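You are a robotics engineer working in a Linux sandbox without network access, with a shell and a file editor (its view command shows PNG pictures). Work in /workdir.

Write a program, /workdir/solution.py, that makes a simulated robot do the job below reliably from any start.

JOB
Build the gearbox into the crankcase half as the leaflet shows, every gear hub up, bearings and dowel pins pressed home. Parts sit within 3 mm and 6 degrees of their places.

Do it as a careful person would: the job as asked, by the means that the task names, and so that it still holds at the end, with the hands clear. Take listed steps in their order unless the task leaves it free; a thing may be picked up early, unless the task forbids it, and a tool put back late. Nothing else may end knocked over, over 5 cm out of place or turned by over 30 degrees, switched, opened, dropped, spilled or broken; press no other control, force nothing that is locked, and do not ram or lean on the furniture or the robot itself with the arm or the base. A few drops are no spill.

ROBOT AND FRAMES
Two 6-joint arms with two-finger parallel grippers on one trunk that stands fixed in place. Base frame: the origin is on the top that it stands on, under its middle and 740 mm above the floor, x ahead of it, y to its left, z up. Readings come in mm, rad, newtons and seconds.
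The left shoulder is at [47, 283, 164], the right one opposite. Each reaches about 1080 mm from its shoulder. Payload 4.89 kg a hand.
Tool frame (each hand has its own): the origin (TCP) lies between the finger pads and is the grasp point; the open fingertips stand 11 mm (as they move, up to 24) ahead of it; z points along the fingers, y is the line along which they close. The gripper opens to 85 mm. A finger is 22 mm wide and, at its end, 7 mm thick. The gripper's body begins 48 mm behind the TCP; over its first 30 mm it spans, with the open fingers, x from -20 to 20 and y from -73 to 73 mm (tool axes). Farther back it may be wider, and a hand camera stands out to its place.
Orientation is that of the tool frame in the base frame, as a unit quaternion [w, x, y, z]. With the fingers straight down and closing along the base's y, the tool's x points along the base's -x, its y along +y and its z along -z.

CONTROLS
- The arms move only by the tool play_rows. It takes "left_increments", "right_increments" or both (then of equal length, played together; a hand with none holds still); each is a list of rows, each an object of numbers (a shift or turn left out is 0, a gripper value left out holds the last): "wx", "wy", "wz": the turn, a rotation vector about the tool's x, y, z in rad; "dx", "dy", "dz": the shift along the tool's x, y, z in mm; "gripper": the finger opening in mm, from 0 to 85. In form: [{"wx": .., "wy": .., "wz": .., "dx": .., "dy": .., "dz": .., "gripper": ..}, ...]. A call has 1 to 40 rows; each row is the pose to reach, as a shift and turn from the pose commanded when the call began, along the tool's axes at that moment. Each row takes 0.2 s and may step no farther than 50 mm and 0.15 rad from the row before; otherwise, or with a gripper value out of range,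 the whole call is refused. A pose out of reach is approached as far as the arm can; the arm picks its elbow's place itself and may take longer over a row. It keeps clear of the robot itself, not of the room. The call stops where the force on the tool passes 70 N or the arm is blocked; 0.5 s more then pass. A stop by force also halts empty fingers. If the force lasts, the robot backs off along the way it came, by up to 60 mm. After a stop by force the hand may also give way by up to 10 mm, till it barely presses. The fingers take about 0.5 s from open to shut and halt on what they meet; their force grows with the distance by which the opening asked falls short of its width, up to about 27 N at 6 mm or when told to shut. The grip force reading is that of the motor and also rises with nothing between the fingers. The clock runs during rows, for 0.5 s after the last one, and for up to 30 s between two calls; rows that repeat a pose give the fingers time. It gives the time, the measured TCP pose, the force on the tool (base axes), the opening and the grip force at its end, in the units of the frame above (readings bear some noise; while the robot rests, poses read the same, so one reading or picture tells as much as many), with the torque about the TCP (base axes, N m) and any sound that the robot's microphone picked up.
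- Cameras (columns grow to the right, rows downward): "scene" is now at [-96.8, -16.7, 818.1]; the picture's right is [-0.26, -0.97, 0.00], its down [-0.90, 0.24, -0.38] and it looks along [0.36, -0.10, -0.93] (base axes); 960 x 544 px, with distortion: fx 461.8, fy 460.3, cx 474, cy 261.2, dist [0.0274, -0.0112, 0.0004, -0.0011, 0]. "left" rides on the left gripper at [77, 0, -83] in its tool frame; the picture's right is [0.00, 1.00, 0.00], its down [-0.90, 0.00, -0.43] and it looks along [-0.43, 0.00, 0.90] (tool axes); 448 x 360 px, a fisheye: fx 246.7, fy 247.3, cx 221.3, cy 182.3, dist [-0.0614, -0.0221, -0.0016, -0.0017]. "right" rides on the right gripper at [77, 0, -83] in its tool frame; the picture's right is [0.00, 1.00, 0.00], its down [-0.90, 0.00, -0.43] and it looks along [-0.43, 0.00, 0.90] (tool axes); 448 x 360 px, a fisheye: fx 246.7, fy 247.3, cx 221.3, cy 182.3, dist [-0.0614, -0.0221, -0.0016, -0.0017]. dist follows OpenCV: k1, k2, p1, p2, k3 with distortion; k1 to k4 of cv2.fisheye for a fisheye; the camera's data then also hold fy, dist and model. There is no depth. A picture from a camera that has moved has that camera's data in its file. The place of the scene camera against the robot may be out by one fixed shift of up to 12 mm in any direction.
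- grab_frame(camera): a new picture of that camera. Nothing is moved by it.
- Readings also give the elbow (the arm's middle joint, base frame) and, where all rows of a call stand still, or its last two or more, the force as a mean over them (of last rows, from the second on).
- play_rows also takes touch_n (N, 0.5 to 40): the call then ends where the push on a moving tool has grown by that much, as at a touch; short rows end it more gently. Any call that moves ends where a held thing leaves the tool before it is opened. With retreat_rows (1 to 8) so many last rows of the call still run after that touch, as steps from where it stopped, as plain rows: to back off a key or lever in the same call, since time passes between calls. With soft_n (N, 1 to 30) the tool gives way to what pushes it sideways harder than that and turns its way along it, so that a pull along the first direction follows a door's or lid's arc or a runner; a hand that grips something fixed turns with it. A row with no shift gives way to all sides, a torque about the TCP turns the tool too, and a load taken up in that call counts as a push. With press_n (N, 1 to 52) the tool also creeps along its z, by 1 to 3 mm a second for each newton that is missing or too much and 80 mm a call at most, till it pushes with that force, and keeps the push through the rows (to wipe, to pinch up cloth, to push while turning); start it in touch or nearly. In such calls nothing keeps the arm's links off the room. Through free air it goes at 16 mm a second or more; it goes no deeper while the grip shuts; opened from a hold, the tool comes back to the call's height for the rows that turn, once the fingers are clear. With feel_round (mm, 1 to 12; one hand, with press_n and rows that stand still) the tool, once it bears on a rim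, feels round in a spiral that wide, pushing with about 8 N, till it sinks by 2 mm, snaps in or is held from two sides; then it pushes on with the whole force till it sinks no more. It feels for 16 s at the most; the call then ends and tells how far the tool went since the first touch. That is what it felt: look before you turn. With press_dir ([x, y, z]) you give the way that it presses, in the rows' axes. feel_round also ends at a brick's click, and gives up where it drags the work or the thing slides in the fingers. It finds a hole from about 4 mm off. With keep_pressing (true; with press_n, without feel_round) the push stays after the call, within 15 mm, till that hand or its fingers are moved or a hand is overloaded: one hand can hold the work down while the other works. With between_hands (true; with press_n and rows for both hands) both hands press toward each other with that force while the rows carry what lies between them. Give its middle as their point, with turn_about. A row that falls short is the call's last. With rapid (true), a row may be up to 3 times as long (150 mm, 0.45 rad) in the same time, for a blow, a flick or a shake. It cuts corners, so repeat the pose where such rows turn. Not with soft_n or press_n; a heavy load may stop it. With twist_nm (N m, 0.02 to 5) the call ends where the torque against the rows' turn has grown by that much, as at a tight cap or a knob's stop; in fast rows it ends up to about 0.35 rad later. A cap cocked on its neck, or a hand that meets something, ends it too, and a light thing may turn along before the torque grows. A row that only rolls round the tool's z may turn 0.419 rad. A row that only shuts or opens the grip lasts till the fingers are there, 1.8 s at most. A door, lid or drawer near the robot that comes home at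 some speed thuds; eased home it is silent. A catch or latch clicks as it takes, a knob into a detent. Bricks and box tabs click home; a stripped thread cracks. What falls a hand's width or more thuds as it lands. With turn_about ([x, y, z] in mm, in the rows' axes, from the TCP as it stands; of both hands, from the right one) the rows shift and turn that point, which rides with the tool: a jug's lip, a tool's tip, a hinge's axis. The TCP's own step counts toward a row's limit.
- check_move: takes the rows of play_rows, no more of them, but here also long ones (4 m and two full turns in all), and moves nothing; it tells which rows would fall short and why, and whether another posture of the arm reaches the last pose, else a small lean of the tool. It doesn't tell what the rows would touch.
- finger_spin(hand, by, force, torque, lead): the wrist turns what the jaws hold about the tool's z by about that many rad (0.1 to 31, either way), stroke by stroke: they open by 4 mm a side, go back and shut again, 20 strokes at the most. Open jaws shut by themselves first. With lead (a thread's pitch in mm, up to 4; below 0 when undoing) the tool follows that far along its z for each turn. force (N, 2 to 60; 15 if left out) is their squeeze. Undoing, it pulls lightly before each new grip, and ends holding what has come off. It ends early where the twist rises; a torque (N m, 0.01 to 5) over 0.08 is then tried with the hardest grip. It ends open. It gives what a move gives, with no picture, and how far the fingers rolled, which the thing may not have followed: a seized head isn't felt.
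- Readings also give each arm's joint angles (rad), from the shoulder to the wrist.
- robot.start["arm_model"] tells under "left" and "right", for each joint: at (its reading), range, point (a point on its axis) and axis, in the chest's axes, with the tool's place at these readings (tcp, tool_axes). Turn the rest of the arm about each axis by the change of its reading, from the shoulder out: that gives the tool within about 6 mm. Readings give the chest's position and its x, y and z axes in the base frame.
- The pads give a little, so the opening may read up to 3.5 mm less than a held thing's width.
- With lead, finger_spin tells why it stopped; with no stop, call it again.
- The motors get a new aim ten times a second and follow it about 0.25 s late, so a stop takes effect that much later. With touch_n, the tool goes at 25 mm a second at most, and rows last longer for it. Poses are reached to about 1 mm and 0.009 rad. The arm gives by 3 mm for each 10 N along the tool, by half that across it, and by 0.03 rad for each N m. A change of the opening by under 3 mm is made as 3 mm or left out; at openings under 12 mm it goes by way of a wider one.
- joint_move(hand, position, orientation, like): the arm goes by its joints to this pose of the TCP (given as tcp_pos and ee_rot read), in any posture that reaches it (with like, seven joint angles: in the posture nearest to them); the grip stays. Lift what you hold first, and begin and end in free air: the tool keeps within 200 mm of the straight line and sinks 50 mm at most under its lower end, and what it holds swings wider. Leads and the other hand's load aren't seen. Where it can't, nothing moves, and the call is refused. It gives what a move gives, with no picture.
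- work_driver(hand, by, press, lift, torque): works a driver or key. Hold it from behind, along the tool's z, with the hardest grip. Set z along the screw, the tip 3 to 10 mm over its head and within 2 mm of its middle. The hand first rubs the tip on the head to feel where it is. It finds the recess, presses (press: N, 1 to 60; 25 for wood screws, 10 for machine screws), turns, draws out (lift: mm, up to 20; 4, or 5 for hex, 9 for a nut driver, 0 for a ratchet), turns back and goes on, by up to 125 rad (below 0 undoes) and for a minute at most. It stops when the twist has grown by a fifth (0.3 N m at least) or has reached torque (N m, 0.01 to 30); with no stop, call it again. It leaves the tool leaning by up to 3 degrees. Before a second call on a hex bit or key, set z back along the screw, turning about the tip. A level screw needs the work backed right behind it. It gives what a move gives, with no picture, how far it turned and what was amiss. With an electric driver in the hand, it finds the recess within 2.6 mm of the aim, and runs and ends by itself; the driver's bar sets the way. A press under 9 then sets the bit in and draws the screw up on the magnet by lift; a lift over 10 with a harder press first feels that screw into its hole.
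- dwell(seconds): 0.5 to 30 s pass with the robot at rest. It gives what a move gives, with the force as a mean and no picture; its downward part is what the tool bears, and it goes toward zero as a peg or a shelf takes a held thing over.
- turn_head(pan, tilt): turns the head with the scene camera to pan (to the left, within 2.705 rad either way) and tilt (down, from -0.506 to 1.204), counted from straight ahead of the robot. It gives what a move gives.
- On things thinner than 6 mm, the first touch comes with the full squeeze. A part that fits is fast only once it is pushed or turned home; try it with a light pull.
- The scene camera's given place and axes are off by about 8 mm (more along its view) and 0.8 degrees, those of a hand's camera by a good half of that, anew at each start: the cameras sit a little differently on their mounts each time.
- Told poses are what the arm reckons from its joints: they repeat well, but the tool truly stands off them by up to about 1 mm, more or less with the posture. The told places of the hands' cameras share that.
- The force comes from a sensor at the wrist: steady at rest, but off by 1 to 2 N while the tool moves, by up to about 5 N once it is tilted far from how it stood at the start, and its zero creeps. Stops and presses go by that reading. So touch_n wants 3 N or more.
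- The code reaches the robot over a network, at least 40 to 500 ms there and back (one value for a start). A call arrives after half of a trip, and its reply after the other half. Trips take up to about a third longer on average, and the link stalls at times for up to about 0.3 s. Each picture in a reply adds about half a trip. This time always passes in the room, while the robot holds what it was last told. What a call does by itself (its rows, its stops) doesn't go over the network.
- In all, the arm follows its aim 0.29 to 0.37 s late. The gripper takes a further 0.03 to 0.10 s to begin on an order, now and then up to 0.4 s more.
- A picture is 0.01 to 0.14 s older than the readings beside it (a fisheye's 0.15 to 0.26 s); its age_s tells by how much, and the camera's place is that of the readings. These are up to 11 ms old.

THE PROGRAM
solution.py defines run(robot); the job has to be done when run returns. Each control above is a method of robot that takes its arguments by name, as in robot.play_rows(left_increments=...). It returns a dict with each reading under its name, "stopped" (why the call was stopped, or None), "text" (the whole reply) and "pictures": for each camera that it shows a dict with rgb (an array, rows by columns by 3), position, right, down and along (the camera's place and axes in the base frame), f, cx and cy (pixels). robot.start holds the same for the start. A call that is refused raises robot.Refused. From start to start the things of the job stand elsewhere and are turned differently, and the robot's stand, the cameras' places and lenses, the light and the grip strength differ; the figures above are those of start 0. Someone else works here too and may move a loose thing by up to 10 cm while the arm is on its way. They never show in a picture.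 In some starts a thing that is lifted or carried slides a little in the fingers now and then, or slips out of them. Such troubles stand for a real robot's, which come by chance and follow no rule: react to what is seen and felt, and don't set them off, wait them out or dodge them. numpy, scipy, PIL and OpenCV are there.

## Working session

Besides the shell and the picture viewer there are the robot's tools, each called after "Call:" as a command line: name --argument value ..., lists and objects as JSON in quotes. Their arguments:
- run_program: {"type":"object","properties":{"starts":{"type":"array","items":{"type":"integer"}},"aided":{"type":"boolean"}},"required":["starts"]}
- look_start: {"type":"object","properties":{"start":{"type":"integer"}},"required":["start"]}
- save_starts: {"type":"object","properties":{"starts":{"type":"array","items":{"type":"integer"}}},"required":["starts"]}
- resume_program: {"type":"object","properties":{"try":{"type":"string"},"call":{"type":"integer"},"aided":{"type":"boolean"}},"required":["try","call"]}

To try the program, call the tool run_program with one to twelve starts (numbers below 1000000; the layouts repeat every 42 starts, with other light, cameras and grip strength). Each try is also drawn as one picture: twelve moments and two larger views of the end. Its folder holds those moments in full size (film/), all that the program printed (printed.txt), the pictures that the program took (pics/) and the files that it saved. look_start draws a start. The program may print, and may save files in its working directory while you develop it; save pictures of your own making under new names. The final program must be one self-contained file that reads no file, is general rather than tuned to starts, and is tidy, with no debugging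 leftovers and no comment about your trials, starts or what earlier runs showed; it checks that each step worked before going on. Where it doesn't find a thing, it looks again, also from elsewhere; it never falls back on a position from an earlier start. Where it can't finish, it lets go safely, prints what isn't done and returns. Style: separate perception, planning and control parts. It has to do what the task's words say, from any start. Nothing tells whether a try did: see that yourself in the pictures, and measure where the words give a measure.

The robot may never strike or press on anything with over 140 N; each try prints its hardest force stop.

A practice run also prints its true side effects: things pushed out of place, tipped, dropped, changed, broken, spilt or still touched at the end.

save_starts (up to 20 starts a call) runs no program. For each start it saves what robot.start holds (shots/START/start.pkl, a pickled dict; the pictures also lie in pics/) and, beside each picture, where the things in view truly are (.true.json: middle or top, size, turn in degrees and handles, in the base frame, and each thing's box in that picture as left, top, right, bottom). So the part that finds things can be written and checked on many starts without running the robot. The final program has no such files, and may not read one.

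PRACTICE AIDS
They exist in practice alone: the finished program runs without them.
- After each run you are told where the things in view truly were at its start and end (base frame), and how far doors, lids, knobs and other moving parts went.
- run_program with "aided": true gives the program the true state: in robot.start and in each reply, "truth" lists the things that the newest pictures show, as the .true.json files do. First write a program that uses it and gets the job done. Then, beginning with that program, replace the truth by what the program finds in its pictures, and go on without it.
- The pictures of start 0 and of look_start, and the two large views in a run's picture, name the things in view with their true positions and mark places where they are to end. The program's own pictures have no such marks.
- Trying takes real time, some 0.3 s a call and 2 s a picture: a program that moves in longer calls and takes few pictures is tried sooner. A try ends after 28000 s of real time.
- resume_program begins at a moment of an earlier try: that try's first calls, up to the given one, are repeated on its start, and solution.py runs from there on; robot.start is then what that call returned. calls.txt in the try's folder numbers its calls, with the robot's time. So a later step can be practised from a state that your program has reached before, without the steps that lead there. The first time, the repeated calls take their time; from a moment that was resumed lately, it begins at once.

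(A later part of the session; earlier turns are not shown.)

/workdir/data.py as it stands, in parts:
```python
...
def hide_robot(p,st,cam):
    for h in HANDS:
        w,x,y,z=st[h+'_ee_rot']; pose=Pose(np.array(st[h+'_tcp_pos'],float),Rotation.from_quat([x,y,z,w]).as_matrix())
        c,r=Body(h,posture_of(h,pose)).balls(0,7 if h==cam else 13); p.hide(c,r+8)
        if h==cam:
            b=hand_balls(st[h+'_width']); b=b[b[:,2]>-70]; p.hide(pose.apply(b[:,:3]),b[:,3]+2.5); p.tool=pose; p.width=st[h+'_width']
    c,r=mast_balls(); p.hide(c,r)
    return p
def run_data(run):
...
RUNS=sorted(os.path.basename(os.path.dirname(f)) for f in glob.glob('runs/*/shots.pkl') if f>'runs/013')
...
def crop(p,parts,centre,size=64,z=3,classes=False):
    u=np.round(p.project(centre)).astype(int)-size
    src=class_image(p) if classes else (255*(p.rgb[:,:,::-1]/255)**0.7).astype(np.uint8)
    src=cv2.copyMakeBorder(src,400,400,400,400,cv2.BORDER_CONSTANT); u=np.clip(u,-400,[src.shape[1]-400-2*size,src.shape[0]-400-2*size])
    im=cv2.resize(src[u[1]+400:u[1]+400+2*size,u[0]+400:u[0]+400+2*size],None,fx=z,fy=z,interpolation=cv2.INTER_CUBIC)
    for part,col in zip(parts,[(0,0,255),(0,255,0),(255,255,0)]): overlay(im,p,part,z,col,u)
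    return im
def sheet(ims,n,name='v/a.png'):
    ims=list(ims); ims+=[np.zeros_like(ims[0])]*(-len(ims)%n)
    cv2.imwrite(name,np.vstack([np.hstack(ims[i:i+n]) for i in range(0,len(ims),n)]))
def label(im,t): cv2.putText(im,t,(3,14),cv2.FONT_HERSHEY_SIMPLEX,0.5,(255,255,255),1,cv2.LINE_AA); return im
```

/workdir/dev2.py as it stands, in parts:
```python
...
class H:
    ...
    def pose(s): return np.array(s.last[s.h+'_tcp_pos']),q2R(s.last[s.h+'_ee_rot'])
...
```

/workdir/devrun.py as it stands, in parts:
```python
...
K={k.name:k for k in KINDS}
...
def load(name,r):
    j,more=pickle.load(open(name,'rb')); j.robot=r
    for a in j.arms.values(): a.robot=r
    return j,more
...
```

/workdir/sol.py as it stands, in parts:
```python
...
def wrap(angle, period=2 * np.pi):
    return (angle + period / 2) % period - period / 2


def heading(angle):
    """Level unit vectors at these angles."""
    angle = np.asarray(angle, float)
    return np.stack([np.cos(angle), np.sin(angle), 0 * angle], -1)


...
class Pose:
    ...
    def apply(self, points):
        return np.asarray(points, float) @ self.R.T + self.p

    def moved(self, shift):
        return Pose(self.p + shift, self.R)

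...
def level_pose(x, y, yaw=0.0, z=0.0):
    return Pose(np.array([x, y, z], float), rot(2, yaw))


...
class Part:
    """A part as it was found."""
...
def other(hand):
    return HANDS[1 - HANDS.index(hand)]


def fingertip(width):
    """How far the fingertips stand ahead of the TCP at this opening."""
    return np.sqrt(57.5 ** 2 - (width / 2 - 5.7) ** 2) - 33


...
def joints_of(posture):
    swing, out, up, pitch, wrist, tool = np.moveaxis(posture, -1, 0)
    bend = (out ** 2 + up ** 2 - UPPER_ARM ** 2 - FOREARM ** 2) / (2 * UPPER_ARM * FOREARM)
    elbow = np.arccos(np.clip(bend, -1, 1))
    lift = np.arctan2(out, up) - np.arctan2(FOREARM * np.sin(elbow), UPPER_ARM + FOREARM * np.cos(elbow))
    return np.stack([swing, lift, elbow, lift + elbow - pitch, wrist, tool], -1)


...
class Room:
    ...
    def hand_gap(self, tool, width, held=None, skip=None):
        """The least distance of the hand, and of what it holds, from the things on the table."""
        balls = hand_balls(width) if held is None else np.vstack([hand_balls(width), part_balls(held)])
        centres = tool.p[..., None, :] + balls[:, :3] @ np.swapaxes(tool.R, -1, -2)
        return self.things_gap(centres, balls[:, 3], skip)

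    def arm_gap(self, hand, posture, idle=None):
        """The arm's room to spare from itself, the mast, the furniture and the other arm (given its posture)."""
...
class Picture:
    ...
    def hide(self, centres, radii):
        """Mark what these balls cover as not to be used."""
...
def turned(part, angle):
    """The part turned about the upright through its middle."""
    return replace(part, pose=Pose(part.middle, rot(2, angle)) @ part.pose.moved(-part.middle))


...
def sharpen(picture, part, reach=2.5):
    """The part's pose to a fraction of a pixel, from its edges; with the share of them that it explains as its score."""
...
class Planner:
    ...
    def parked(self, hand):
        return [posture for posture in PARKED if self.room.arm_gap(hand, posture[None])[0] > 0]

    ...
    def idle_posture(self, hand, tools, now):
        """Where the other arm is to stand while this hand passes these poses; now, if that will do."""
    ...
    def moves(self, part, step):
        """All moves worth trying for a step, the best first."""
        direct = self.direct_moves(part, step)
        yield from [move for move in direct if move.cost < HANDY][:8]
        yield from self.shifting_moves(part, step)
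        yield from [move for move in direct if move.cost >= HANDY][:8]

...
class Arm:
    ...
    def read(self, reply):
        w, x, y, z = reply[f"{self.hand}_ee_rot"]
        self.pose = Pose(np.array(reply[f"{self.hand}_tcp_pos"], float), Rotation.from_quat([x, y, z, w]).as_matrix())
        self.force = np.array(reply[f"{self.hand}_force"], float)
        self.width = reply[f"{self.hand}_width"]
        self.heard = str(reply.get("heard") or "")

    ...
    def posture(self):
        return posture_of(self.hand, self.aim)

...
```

View /workdir/v/a.png

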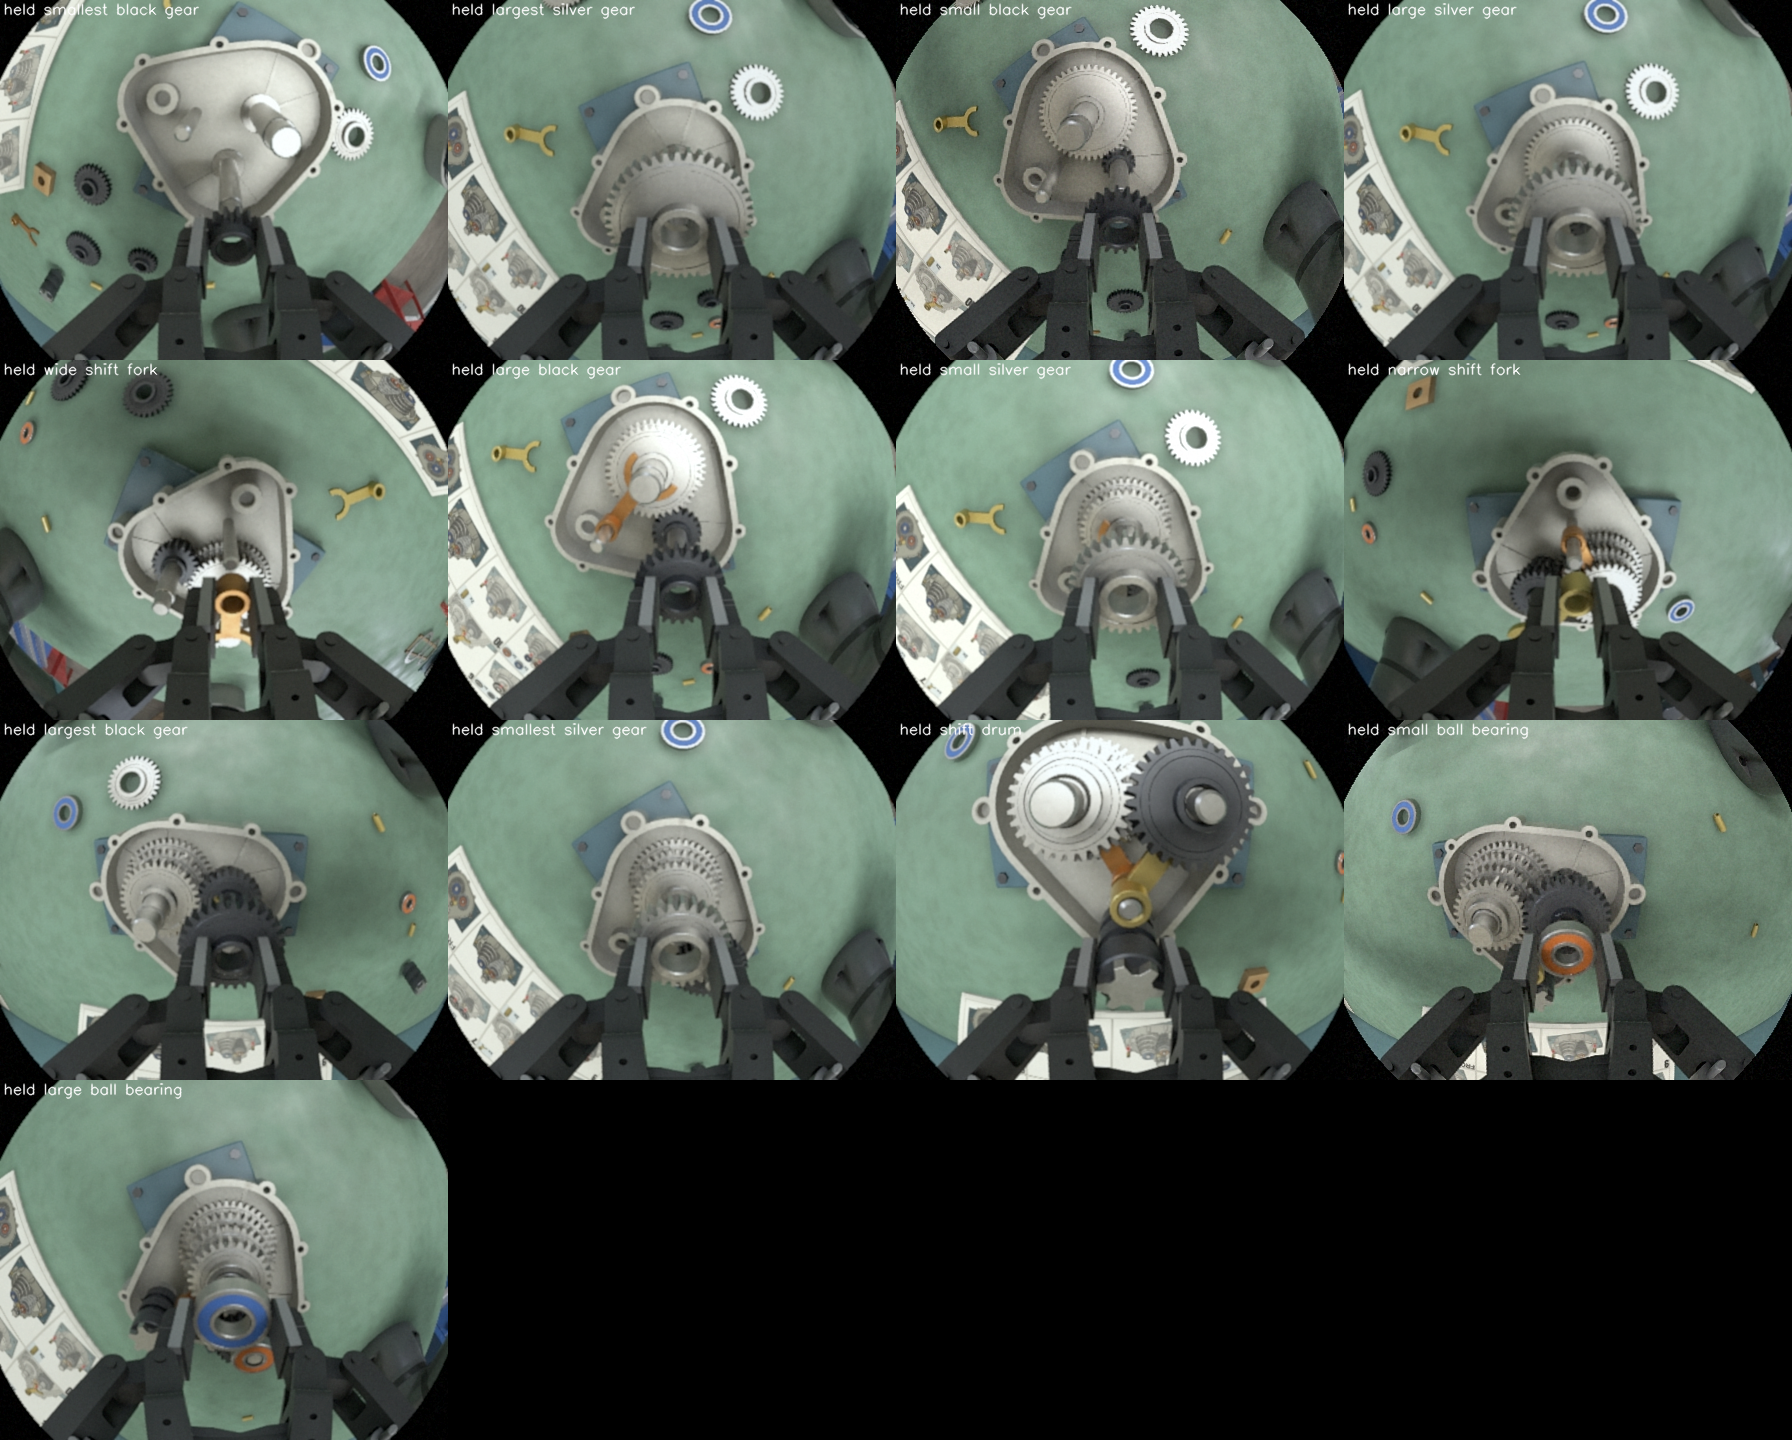

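```bash
cd /workdir && python - <<'E'
s=open('/workdir/data.py').read()
s=s.replace("p.hide(pose.apply(b[:,:3]),b[:,3]+2.5)","b[:,1]+=np.sign(b[:,1])*3*(b[:,2]>-40); p.hide(pose.apply(b[:,:3]),b[:,3]+3)")
open('/workdir/data.py','w').write(s)
E
python - <<'E'
from data import *
np.set_printoptions(suppress=True,linewidth=200,precision=1)
ims=[]
for run in [r for r in RUNS if r>'016']:
    shots,M,pic=run_data(run); done=set(); out=[]
    for s in shots:
        if s['cam'] in M and s['tag'].startswith('held') and s['tag'] not in done:
            k=K[s['tag'][5:]]; p=pic(s)
            t=[t for t in s['truth'] if t['name']==k.name]
            if not t or p.width>k.grip+3: continue
            done.add(s['tag']); t=t[0]
            c=np.array(t['centre'],float); yaw=t['yaw']*DEG
            z=(p.tool.p[2]-fingertip(k.grip))-k.grip_z
            part=Part(k,level_pose(*p.tool.p[:2],yaw,z))
            if k is DRUM: part=max((sharpen(p,turned(part,a),4) for a in TURNS[:6:2]),key=lambda a:a.score)
            g=sharpen(p,part,4.0)
            loc=lambda q:p.tool.R.T@(q-p.tool.p)
            tp=c-24.5*heading(yaw)*bool(k.jaws)-UP*k.height/2
            out.append(f"{k.name[:14]:14} {g.score:.2f} seen{loc(g.pose.p)[:2]} true{loc(tp)[:2]} dz{z-tp[2]:.1f}"+(f" relyaw {wrap(yaw-p.tool.yaw)/DEG:.1f} seen {wrap(g.yaw-p.tool.yaw)/DEG:.1f}" if k.jaws else ''))
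            if run[9:] in('9','31','36'): ims.append(label(crop(p,[g],p.tool.p,size=50,z=2),f'{g.score:.2f}'))
    print(run); print('\n'.join(out))
sheet(ims,10)
E
```

```text
016_start16
smallest black 0.21 seen[-2.3  0.9] true[0.2 0.3] dz-0.9
largest silver 0.08 seen[2.5 1.8] true[0.8 0.1] dz3.2
small black ge 0.13 seen[4.2 0.1] true[0. 0.] dz-0.3
large silver g 0.11 seen[-0.7  1.8] true[0.6 0.1] dz-0.3
wide shift for 0.46 seen[-2.8 -0.6] true[-0.8 -0.2] dz0.1 relyaw 180.0 seen 178.0
large black ge 0.14 seen[-1.5  1.7] true[-0.2  0.6] dz-0.5
small silver g 0.18 seen[-1.5  1.6] true[-0.4 -0.3] dz-0.0
narrow shift f 0.10 seen[-2.5 -0.9] true[0.2 0.9] dz0.1 relyaw 148.3 seen 152.3
largest black  0.11 seen[-0.1  0.7] true[-0.3 -0.4] dz-0.9
smallest silve 0.19 seen[-0.   1.2] true[ 1.  -0.4] dz-0.1
shift drum     0.16 seen[1.5 0.9] true[-0.2 -0.3] dz0.8
small ball bea 0.51 seen[-1.   0.5] true[ 0.2 -0.4] dz0.8
large ball bea 0.43 seen[-1.   1.4] true[ 0.  -0.1] dz0.6
016_start2

016_start23
smallest black 0.24 seen[-1.3  0.1] true[0.9 0.3] dz-1.1
largest silver 0.09 seen[-0.8  1.2] true[-0.1 -0.1] dz0.2
small black ge 0.12 seen[-0.2  1.1] true[0.7 0.2] dz0.1
large silver g 0.11 seen[-0.8  1.7] true[0.4 0.5] dz0.1
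wide shift for 0.29 seen[-1.6 -0.7] true[-0.3 -0.4] dz0.4 relyaw -179.7 seen 177.9
large black ge 0.11 seen[0.4 1.2] true[1.6 0.4] dz0.3
small silver g 0.15 seen[0.7 1.4] true[ 1.3 -0.4] dz-0.5
narrow shift f 0.15 seen[-2.4 -0.3] true[ 0.3 -0.4] dz0.3 relyaw 179.5 seen 179.4
largest black  0.08 seen[1.5 0.6] true[ 0.5 -0.2] dz0.4
smallest silve 0.17 seen[0.3 1.2] true[0.7 0.2] dz-0.6
shift drum     0.23 seen[-0.6  0.9] true[0.1 0.3] dz-0.3
small ball bea 0.46 seen[0.1 0.8] true[ 0.1 -0.6] dz0.0
large ball bea 0.43 seen[-1.   1.1] true[0.6 0.4] dz-0.5
016_start31
smallest black 0.21 seen[ 0.  -1.2] true[-0.1 -0.3] dz0.4
largest silver 0.07 seen[-1.3  0. ] true[-0.2  0.9] dz-0.1
small black ge 0.15 seen[-0.9 -0.4] true[-0.1 -0.2] dz0.1
large silver g 0.09 seen[-2.2 -1.5] true[-0.9 -0.7] dz-0.0
wide shift for 0.35 seen[-0.5  0.5] true[0.1 0.5] dz0.1 relyaw 50.4 seen 50.4
large black ge 0.15 seen[-1.7 -0.8] true[-0.8 -0.4] dz0.1
small silver g 0.14 seen[-2.1 -0.6] true[-0.7  0.6] dz-0.3
narrow shift f 0.09 seen[-0.3 -0.7] true[0.8 0.7] dz-0.3 relyaw 149.0 seen 151.0
largest black  0.10 seen[-0.6  0.5] true[0.6 0.4] dz-0.3
smallest silve 0.14 seen[-0.7 -0. ] true[1.3 0.5] dz-0.1
shift drum     0.24 seen[-1.4  0.5] true[-0.  -0.1] dz-0.3
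small ball bea 0.51 seen[-1.4  0.4] true[-0.6 -0.4] dz0.0
large ball bea 0.45 seen[-1.4 -0.6] true[0.4 0.4] dz-0.7
016_start36
smallest black 0.23 seen[-3.7 -0.1] true[-0.5 -0. ] dz-0.1
largest silver 0.04 seen[ 0.5 -0.5] true[-0.5 -0.4] dz-0.2
small black ge 0.12 seen[ 2.6 -0.6] true[ 0.4 -0.5] dz-0.4
large silver g 0.08 seen[ 0.4 -0.3] true[-0.3 -0.2] dz0.4
wide shift for 0.34 seen[-0.1  0.5] true[0.1 0.5] dz-0.1 relyaw -179.5 seen -179.2
large black ge 0.12 seen[ 2.2 -0.2] true[ 0.8 -0.5] dz0.4
small silver g 0.13 seen[ 0.9 -0.5] true[ 0.3 -0.1] dz0.4
narrow shift f 0.12 seen[-2.  -0.7] true[ 0.4 -0. ] dz0.1 relyaw 179.3 seen 179.7
smallest silve 0.09 seen[-0.4 -1.2] true[-0.4 -0.2] dz-0.0
shift drum     0.22 seen[-0.1 -0.4] true[-1.   0.2] dz0.5
small ball bea 0.43 seen[-1.  -0.9] true[-0.4 -0.3] dz-1.0
large ball bea 0.46 seen[-0.2 -0.2] true[-0.8  0. ] dz-0.1
016_start9
smallest black 0.22 seen[-2.4  0.8] true[0.6 0.4] dz0.1
largest silver 0.06 seen[-1.5  1.2] true[-0.  -0.1] dz-0.0
small black ge 0.07 seen[ 4.  -0.1] true[1.7 0.7] dz-0.8
large silver g 0.11 seen[-1.2  1.1] true[-0.5 -1. ] dz-0.3
wide shift for 0.44 seen[-1.7 -0.1] true[ 0.4 -0.2] dz-0.5 relyaw -179.2 seen 179.9
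large black ge 0.08 seen[-1. -0.] true[0.5 1. ] dz-0.7
small silver g 0.10 seen[-1.2  1.5] true[-0.8 -0.2] dz-0.2
narrow shift f 0.12 seen[-2.7  0.2] true[-0.6  0.4] dz-0.0 relyaw 145.4 seen 148.4
largest black  0.08 seen[0.1 1.3] true[-0.5 -0.3] dz0.2
smallest silve 0.16 seen[-1.2 -0.2] true[0.4 1. ] dz-1.0
shift drum     0.15 seen[-1.3  1.7] true[-0.9  0.1] dz-0.6
small ball bea 0.49 seen[-0.7  1.7] true[-1.4  0.3] dz-0.1
large ball bea 0.46 seen[-2.   1.2] true[-1.1 -0.1] dz0.2
```

View /workdir/v/a.png

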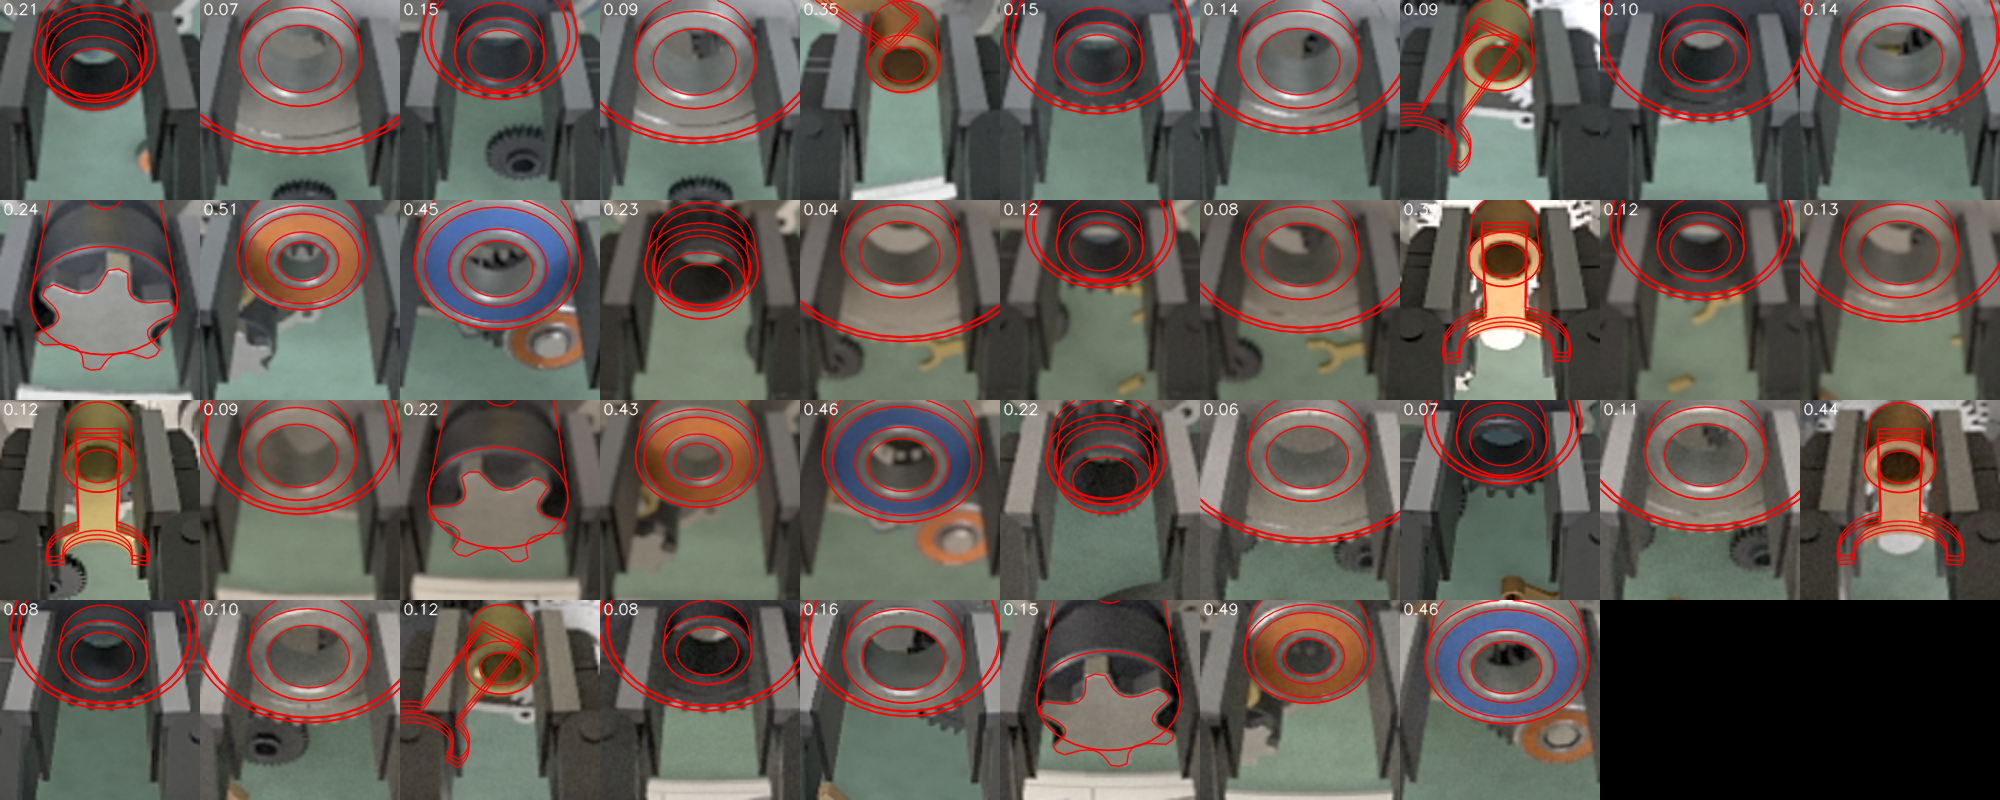

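```bash
cd /workdir && cat runs/016_start36/printed.txt | head -20; ls runs/016_start36/pics | wc -l; python - <<'E'
from data import *
shots,M,pic=run_data('016_start36')
ims=[]
for s in shots:
    if 222<=s['call']<=233 and s['cam']!='scene':
        p=pic(s); print(s['call'],s['tag'],p.tool.p,p.width,[(t['centre'],t['foot_top_z']) for t in s['truth'] if t['name']=='smallest silver gear'])
j,_=load('runs/016_start36/job_8.pkl',None)
for h,a in j.arms.items():
    print(h,a.aim.p.round(1),joints_of(a.posture).round(2),j.room.arm_gap(h,a.posture[None],j.arms[other(h)].posture),j.room.hand_gap(a.aim[None],a.width))
print([p.round(2) for p in j.planner.parked('left')])
E
```

```text
CRASH
180
224 look smallest silver gear [ 372.6 -166.6  109.3] 48.0 [([372.0, -165.0, 9.0], [0.0, 17.0])]
226 look smallest silver gear [ 372.2 -166.4   66.3] 48.0 [([372.0, -165.0, 9.0], [0.0, 17.0])]
left [250.3   8.1 142.6] [ 0.83 -0.01  2.13  2.13  1.56 -2.83] [21.46102719] [23.42256698]
right [  44.6 -196.2  592.2] [ 1.   -0.45  1.2   0.75  1.57  0.  ] [84.] [569.27334633]
[array([ -2.5 ,  80.  , 670.  ,   0.  ,   1.57,   0.  ]), array([ -2.  ,  80.  , 670.  ,   0.  ,   1.57,   0.  ]), array([ -1.5 ,  80.  , 670.  ,   0.  ,   1.57,   0.  ]), array([ -1.  ,  80.  , 670.  ,   0.  ,   1.57,   0.  ]), array([-5.00e-01,  8.00e+01,  6.70e+02,  0.00e+00,  1.57e+00,  0.00e+00]), array([  0.  ,  80.  , 670.  ,   0.  ,   1.57,   0.  ]), array([5.00e-01, 8.00e+01, 6.70e+02, 0.00e+00, 1.57e+00, 0.00e+00]), array([  2.5 ,  80.  , 670.  ,   0.  ,   1.57,   0.  ])]
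```

```bash
cd /workdir && python - <<'E'
from data import *
np.set_printoptions(suppress=True,linewidth=200,precision=2)
j,_=load('runs/016_start36/job_8.pkl',None)
step=LEAFLET[8]; part=[p for p in j.room.loose if p.kind is step.kind or p.kind.name==step.kind.name][0]; part.kind=step.kind
m=next(j.planner.moves(part,step)); print(m.hand,m.grasp.p)
print(j.planner.idle_posture(m.hand,[m.grasp.moved(75*UP),m.grasp],j.arms['left'].posture))
j,_=load('runs/016_start36/job_14.pkl',None)
for h,a in j.arms.items():
    print(h,a.aim.p.round(1),a.aim.R[:,2],a.posture,joints_of(a.posture).round(2),j.room.arm_gap(h,a.posture[None],j.arms[other(h)].posture),j.room.hand_gap(a.aim[None],a.width))
print(j.room.case.p,j.room.leaflet.p)
E
```

```text
right [ 78.   145.    34.26]
[  2.5   80.   670.     0.     1.57   0.  ]
left [153.6 216.  592.3] [ 0.  0. -1.] [  0.5   80.07 670.24  -0.     1.57   0.  ] [ 0.5  -0.45  1.2   0.75  1.57  0.  ] [33.99] [499.82]
right [295.3 257.8 170. ] [ 0.17 -0.69 -0.71] [  1.19 777.88 240.03   0.68   2.    -0.46] [ 1.19  1.19  0.17  0.68  2.   -0.46] [-999.] [135.99]
[204.61   7.25   0.  ] [444.06  25.35   0.  ]
```

```bash
cd /workdir && ls && wc -l src/*.py devrun.py data.py
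```

```text
__pycache__
ba.pkl
ba.py
build.py
cases.pkl
crops.py
data.py
dev.py
dev2.py
devrun.py
kin0.py
lay.py
m1.py
m2.py
m3.py
m4.py
m5.py
mont.py
o1.txt
o2.txt
pics
runs
shots
sol.py
solution.py
src
start0
t1.py
t10.py
t11.py
t2.py
t3.py
t4.py
t5.py
t6.py
t7.py
t8.py
t9.py
tr.py
v
  275 src/a_base.py
  266 src/b_robot.py
  200 src/c_picture.py
  228 src/d_parts.py
  300 src/f_plan.py
  192 src/g_control.py
  198 src/h_job.py
   79 devrun.py
   53 data.py
 1791 total
```

```bash
cd /workdir && cat src/a_base.py
```

```text
"""Build the gearbox into the crankcase half, in the order of the leaflet.

Lengths are in mm and angles in rad, in the base frame unless noted.
The file has five parts: models, perception, planning, control and the job itself.
"""
from dataclasses import dataclass, replace
from functools import cached_property

import cv2
import numpy as np
from scipy.optimize import least_squares
from scipy.sparse.csgraph import dijkstra
from scipy.spatial.transform import Rotation

# ======================================================================================
# Models: geometry, the parts and the crankcase
# ======================================================================================

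HANDS = ("left", "right")
UP = np.array([0.0, 0.0, 1.0])
DOWN = np.diag([-1.0, 1.0, -1.0])       # fingers down, camera toward -x
DEG = np.pi / 180
TURNS = np.arange(0, 360, 10) * DEG


class Trouble(Exception):
    """A step did not work; the text says why."""


def rot(axis, angle):
    """Rotation matrices about a coordinate axis, for any array of angles."""
    angle = np.asarray(angle, float)
    matrix = np.zeros(angle.shape + (3, 3))
    i, j = (axis + 1) % 3, (axis + 2) % 3
    matrix[..., axis, axis] = 1
    matrix[..., i, i] = matrix[..., j, j] = np.cos(angle)
    matrix[..., j, i] = np.sin(angle)
    matrix[..., i, j] = -np.sin(angle)
    return matrix


def to_rotvec(matrix):
    return Rotation.from_matrix(matrix).as_rotvec()


def from_rotvec(vector):
    return Rotation.from_rotvec(vector).as_matrix()


def norm(vector):
    return np.linalg.norm(vector, axis=-1)


def wrap(angle, period=2 * np.pi):
    return (angle + period / 2) % period - period / 2


def heading(angle):
    """Level unit vectors at these angles."""
    angle = np.asarray(angle, float)
    return np.stack([np.cos(angle), np.sin(angle), 0 * angle], -1)


def at_height(point, z):
    return np.array([point[0], point[1], z], float)


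def circle(radius, count=36):
    return radius * heading(np.arange(count) * 2 * np.pi / count)


@dataclass
class Pose:
    """A place and a turn; both may carry leading array dimensions."""
    p: np.ndarray
    R: np.ndarray

    def __matmul__(self, other):
        return Pose(self.p + (self.R @ other.p[..., None])[..., 0], self.R @ other.R)

    def __getitem__(self, index):
        return Pose(self.p[index], self.R[index])

    def inverse(self):
        back = np.swapaxes(self.R, -1, -2)
        return Pose(-(back @ self.p[..., None])[..., 0], back)

    def apply(self, points):
        return np.asarray(points, float) @ self.R.T + self.p

    def moved(self, shift):
        return Pose(self.p + shift, self.R)

    def toward(self, other, share):
        turn = from_rotvec(share * to_rotvec(self.R.T @ other.R))
        return Pose(self.p + share * (other.p - self.p), self.R @ turn)

    @property
    def yaw(self):
        return np.arctan2(self.R[..., 1, 0], self.R[..., 0, 0])


def level_pose(x, y, yaw=0.0, z=0.0):
    return Pose(np.array([x, y, z], float), rot(2, yaw))


class Grid:
    """A level square raster: columns run along x and rows along y."""

    def __init__(self, middle, half, step, z=0.0):
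        self.step, self.z = step, z
        counts = np.ceil(np.broadcast_to(half, 2) / step).astype(int)
        self.origin = np.asarray(middle, float)[:2] - counts * step
        self.shape = (2 * counts[1] + 1, 2 * counts[0] + 1)

    def points(self):
        rows, columns = np.indices(self.shape)
        return np.stack([self.origin[0] + columns * self.step, self.origin[1] + rows * self.step,
                         np.full(self.shape, self.z)], -1)

    def widened(self, cells):
        counts = np.array(self.shape[::-1]) // 2
        return Grid(self.place(*counts), (counts + cells - 0.5) * self.step, self.step, self.z)

    def place(self, column, row):
        return self.origin + np.array([column, row]) * self.step

    def paint(self, shapes, count):
        """Paint (label, outline) pairs one over the other. Returns a soft mask for each of the labels 1 to count."""
        fine = 3
        image = np.zeros((self.shape[0] * fine, self.shape[1] * fine), np.uint8)
        for label, outline in shapes:
            cells = (outline[:, :2] - self.origin) / self.step * fine + (fine - 1) / 2
            cv2.fillPoly(image, [np.round(cells * 16).astype(np.int32)], label, shift=4)
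        return [cv2.resize((image == label).astype(np.float32), self.shape[::-1], interpolation=cv2.INTER_AREA)
                for label in range(1, count + 1)]


# The crankcase's frame lies on the table between the shafts, x toward the drum's socket.
THIN, THICK, RAIL, SOCKET = (0.0, 26.25), (0.0, -26.25), (46.0, 0.0), (75.6, 0.0)
DOWEL_HOLES = ((0.0, 83.2), (0.0, -91.4))
BOLT_HOLES = ((-56.6, -12.92), (-48.52, 43.68), (44.89, 60.08), (92.66, 28.5),
              (100.96, -21.19), (56.76, -57.44), (-43.51, -66.45))
RIM_CIRCLES = ((0.0, 28.5, 51.2), (0.2, -27.7, 58.5), (75.7, 0.0, 33.2))
RIM_Z, RIM_WIDTH = 48.5, 5.3
SHAFT_TOP, SHOULDER, RAIL_TOP, SOCKET_TOP = 108.5, 94.0, 94.0, 35.0
CASE_MIDDLE = (22.0, -4.0, RIM_Z)


def rim_outline(inset=0.0):
    """The rim's outer edge in the crankcase's frame: the hull of three circles."""
    normals = circle(1.0, 72)[:, :2]
    circles = np.array(RIM_CIRCLES)
    chosen = circles[np.argmax(normals @ circles[:, :2].T + circles[:, 2], axis=1)]
    return chosen[:, :2] + normals * (chosen[:, 2:] - inset)


@dataclass(frozen=True)
class Kind:
    """A sort of part. Its frame lies at its foot, z up its axis, x toward a fork's jaws."""
    name: str
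    family: str
    colour: str
    slices: tuple       # (radius, from z, to z) of the round pieces
    bore: float         # radius of the hole along the axis
    grip: float         # width between the pads
    grip_z: float       # height of the fingertips over its foot when it is taken upright
    jaws: float = 0.0   # inner radius of a fork's jaws

    @property
    def radius(self):
        return max(piece[0] for piece in self.slices)

    @property
    def height(self):
        return max(piece[2] for piece in self.slices)

    @property
    def taken_by_hub(self):
        return self.family == "gear" and self.grip_z >= self.slices[0][2]


FORK_REACH, FORK_BLADE = 53.0, 4.0


def gear(size, colour, diameter):
    hub, bore = (11.0, 7.7) if colour == "black" else (15.0, 10.2)
    # Fingertips that rest on the face keep a gear from tipping. One with no face to speak of is taken by its teeth.
    grip, grip_z = (2 * hub, 10.0) if diameter > 2 * hub + 10 else (diameter - 2.5, 2.0)
    return Kind(f"{size} {colour} gear", "gear", colour, ((diameter / 2, 0, 10), (hub, 10, 17)), bore, grip, grip_z)


BLACK_GEARS = [gear(size, "black", diameter) for size, diameter in
               (("smallest", 27.5), ("small", 38.0), ("large", 47.0), ("largest", 55.0))]
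SILVER_GEARS = [gear(size, "silver", diameter) for size, diameter in
                (("largest", 80.0), ("large", 69.5), ("small", 61.0), ("smallest", 52.5))]
WIDE_FORK = Kind("wide shift fork", "fork", "orange", ((8.7, 0, 16),), 5.3, 17.3, 5.5, 15.9)
NARROW_FORK = Kind("narrow shift fork", "fork", "yellow", ((8.7, 0, 16),), 5.3, 17.3, 5.5, 11.7)
DRUM = Kind("shift drum", "drum", "black", ((6, 0, 12), (16, 12, 64), (13.5, 64, 70)), 0.0, 32.0, 40.0)
SMALL_BEARING = Kind("small ball bearing", "bearing", "orange", ((16, 0, 10),), 6.0, 32.0, 2.5)
LARGE_BEARING = Kind("large ball bearing", "bearing", "blue", ((20, 0, 12),), 8.5, 40.0, 2.5)
DOWEL = Kind("dowel pin", "dowel", "yellow", ((5, 0, 20),), 0.0, 10.0, 13.0)
BLOCK = Kind("wooden block", "block", "wood", ((19, 0, 14),), 6.0, 34.0, 4.0)
KINDS = BLACK_GEARS + SILVER_GEARS + [WIDE_FORK, NARROW_FORK, DRUM, SMALL_BEARING, LARGE_BEARING, DOWEL, BLOCK]


@dataclass(frozen=True)
class Step:
    """One part's place in the crankcase: heights are those of the part's foot."""
    kind: Kind
    place: tuple
    entry: float        # where it meets its shaft or hole
    seat: float         # where it is home
    toward: tuple = None  # the shaft that a fork's jaws go round

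    @property
    def yaw(self):
        return np.arctan2(*np.subtract(self.toward, self.place)[::-1]) if self.toward else 0.0


def gear_pair(level):
    return [Step(gears[level], shaft, SHAFT_TOP, 26.0 + 17 * level)
            for gears, shaft in ((BLACK_GEARS, THIN), (SILVER_GEARS, THICK))]


LEAFLET = (gear_pair(0) + gear_pair(1) + [Step(WIDE_FORK, RAIL, RAIL_TOP, 53.0, THICK)]
           + gear_pair(2) + [Step(NARROW_FORK, RAIL, RAIL_TOP, 70.0, THIN)] + gear_pair(3)
           + [Step(DRUM, SOCKET, SOCKET_TOP, 24.0),
              Step(SMALL_BEARING, THIN, SHAFT_TOP, SHOULDER), Step(LARGE_BEARING, THICK, SHAFT_TOP, SHOULDER)]
           + [Step(DOWEL, hole, RIM_Z, 38.0) for hole in DOWEL_HOLES])


@dataclass(eq=False)
class Part:
    """A part as it was found."""
    kind: Kind
    pose: Pose
    score: float = 1.0  # how well it matched
    pixel: float = 0.0  # mm to a pixel where it was seen

    @property
    def lying(self):
        return abs(self.pose.R[2, 2]) < 0.5

    @property
    def shows_yaw(self):
        return self.lying or self.kind.family in ("fork", "drum")

    @property
    def yaw(self):
        """Where a fork's jaws point, or the top of a lying part."""
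        return np.arctan2(self.pose.R[1, 2], self.pose.R[0, 2]) if self.lying else self.pose.yaw

    @property
    def middle(self):
        return self.pose.apply([24.0 if self.kind.jaws else 0.0, 0.0, self.kind.height / 2])

    def columns(self):
        """Upright cylinders (x, y, radius, top) that enclose it."""
        kind = self.kind
        if self.lying:
            count = int(kind.height / kind.radius) + 1
            along = np.linspace(0.6 * kind.radius, kind.height - 0.6 * kind.radius, count)
            return [(*self.pose.apply([0, 0, z])[:2], 1.2 * kind.radius, 2 * kind.radius) for z in along]
        x, y, z = self.pose.p
        found = [(x, y, radius, z + top) for radius, _, top in kind.slices]
        if kind.jaws:
            found += [(*self.pose.apply([along, 0, 0])[:2], radius, z + FORK_BLADE)
                      for along, radius in ((16, 8), (28, 8), (FORK_REACH - 2, kind.jaws + 5))]
        return found


def lying_pose(kind, middle, yaw):
    """A drum or dowel on its side, its axis pointing along yaw."""
    return Pose(at_height(middle, kind.radius) - heading(yaw) * kind.height / 2, rot(2, yaw) @ rot(1, np.pi / 2))
```

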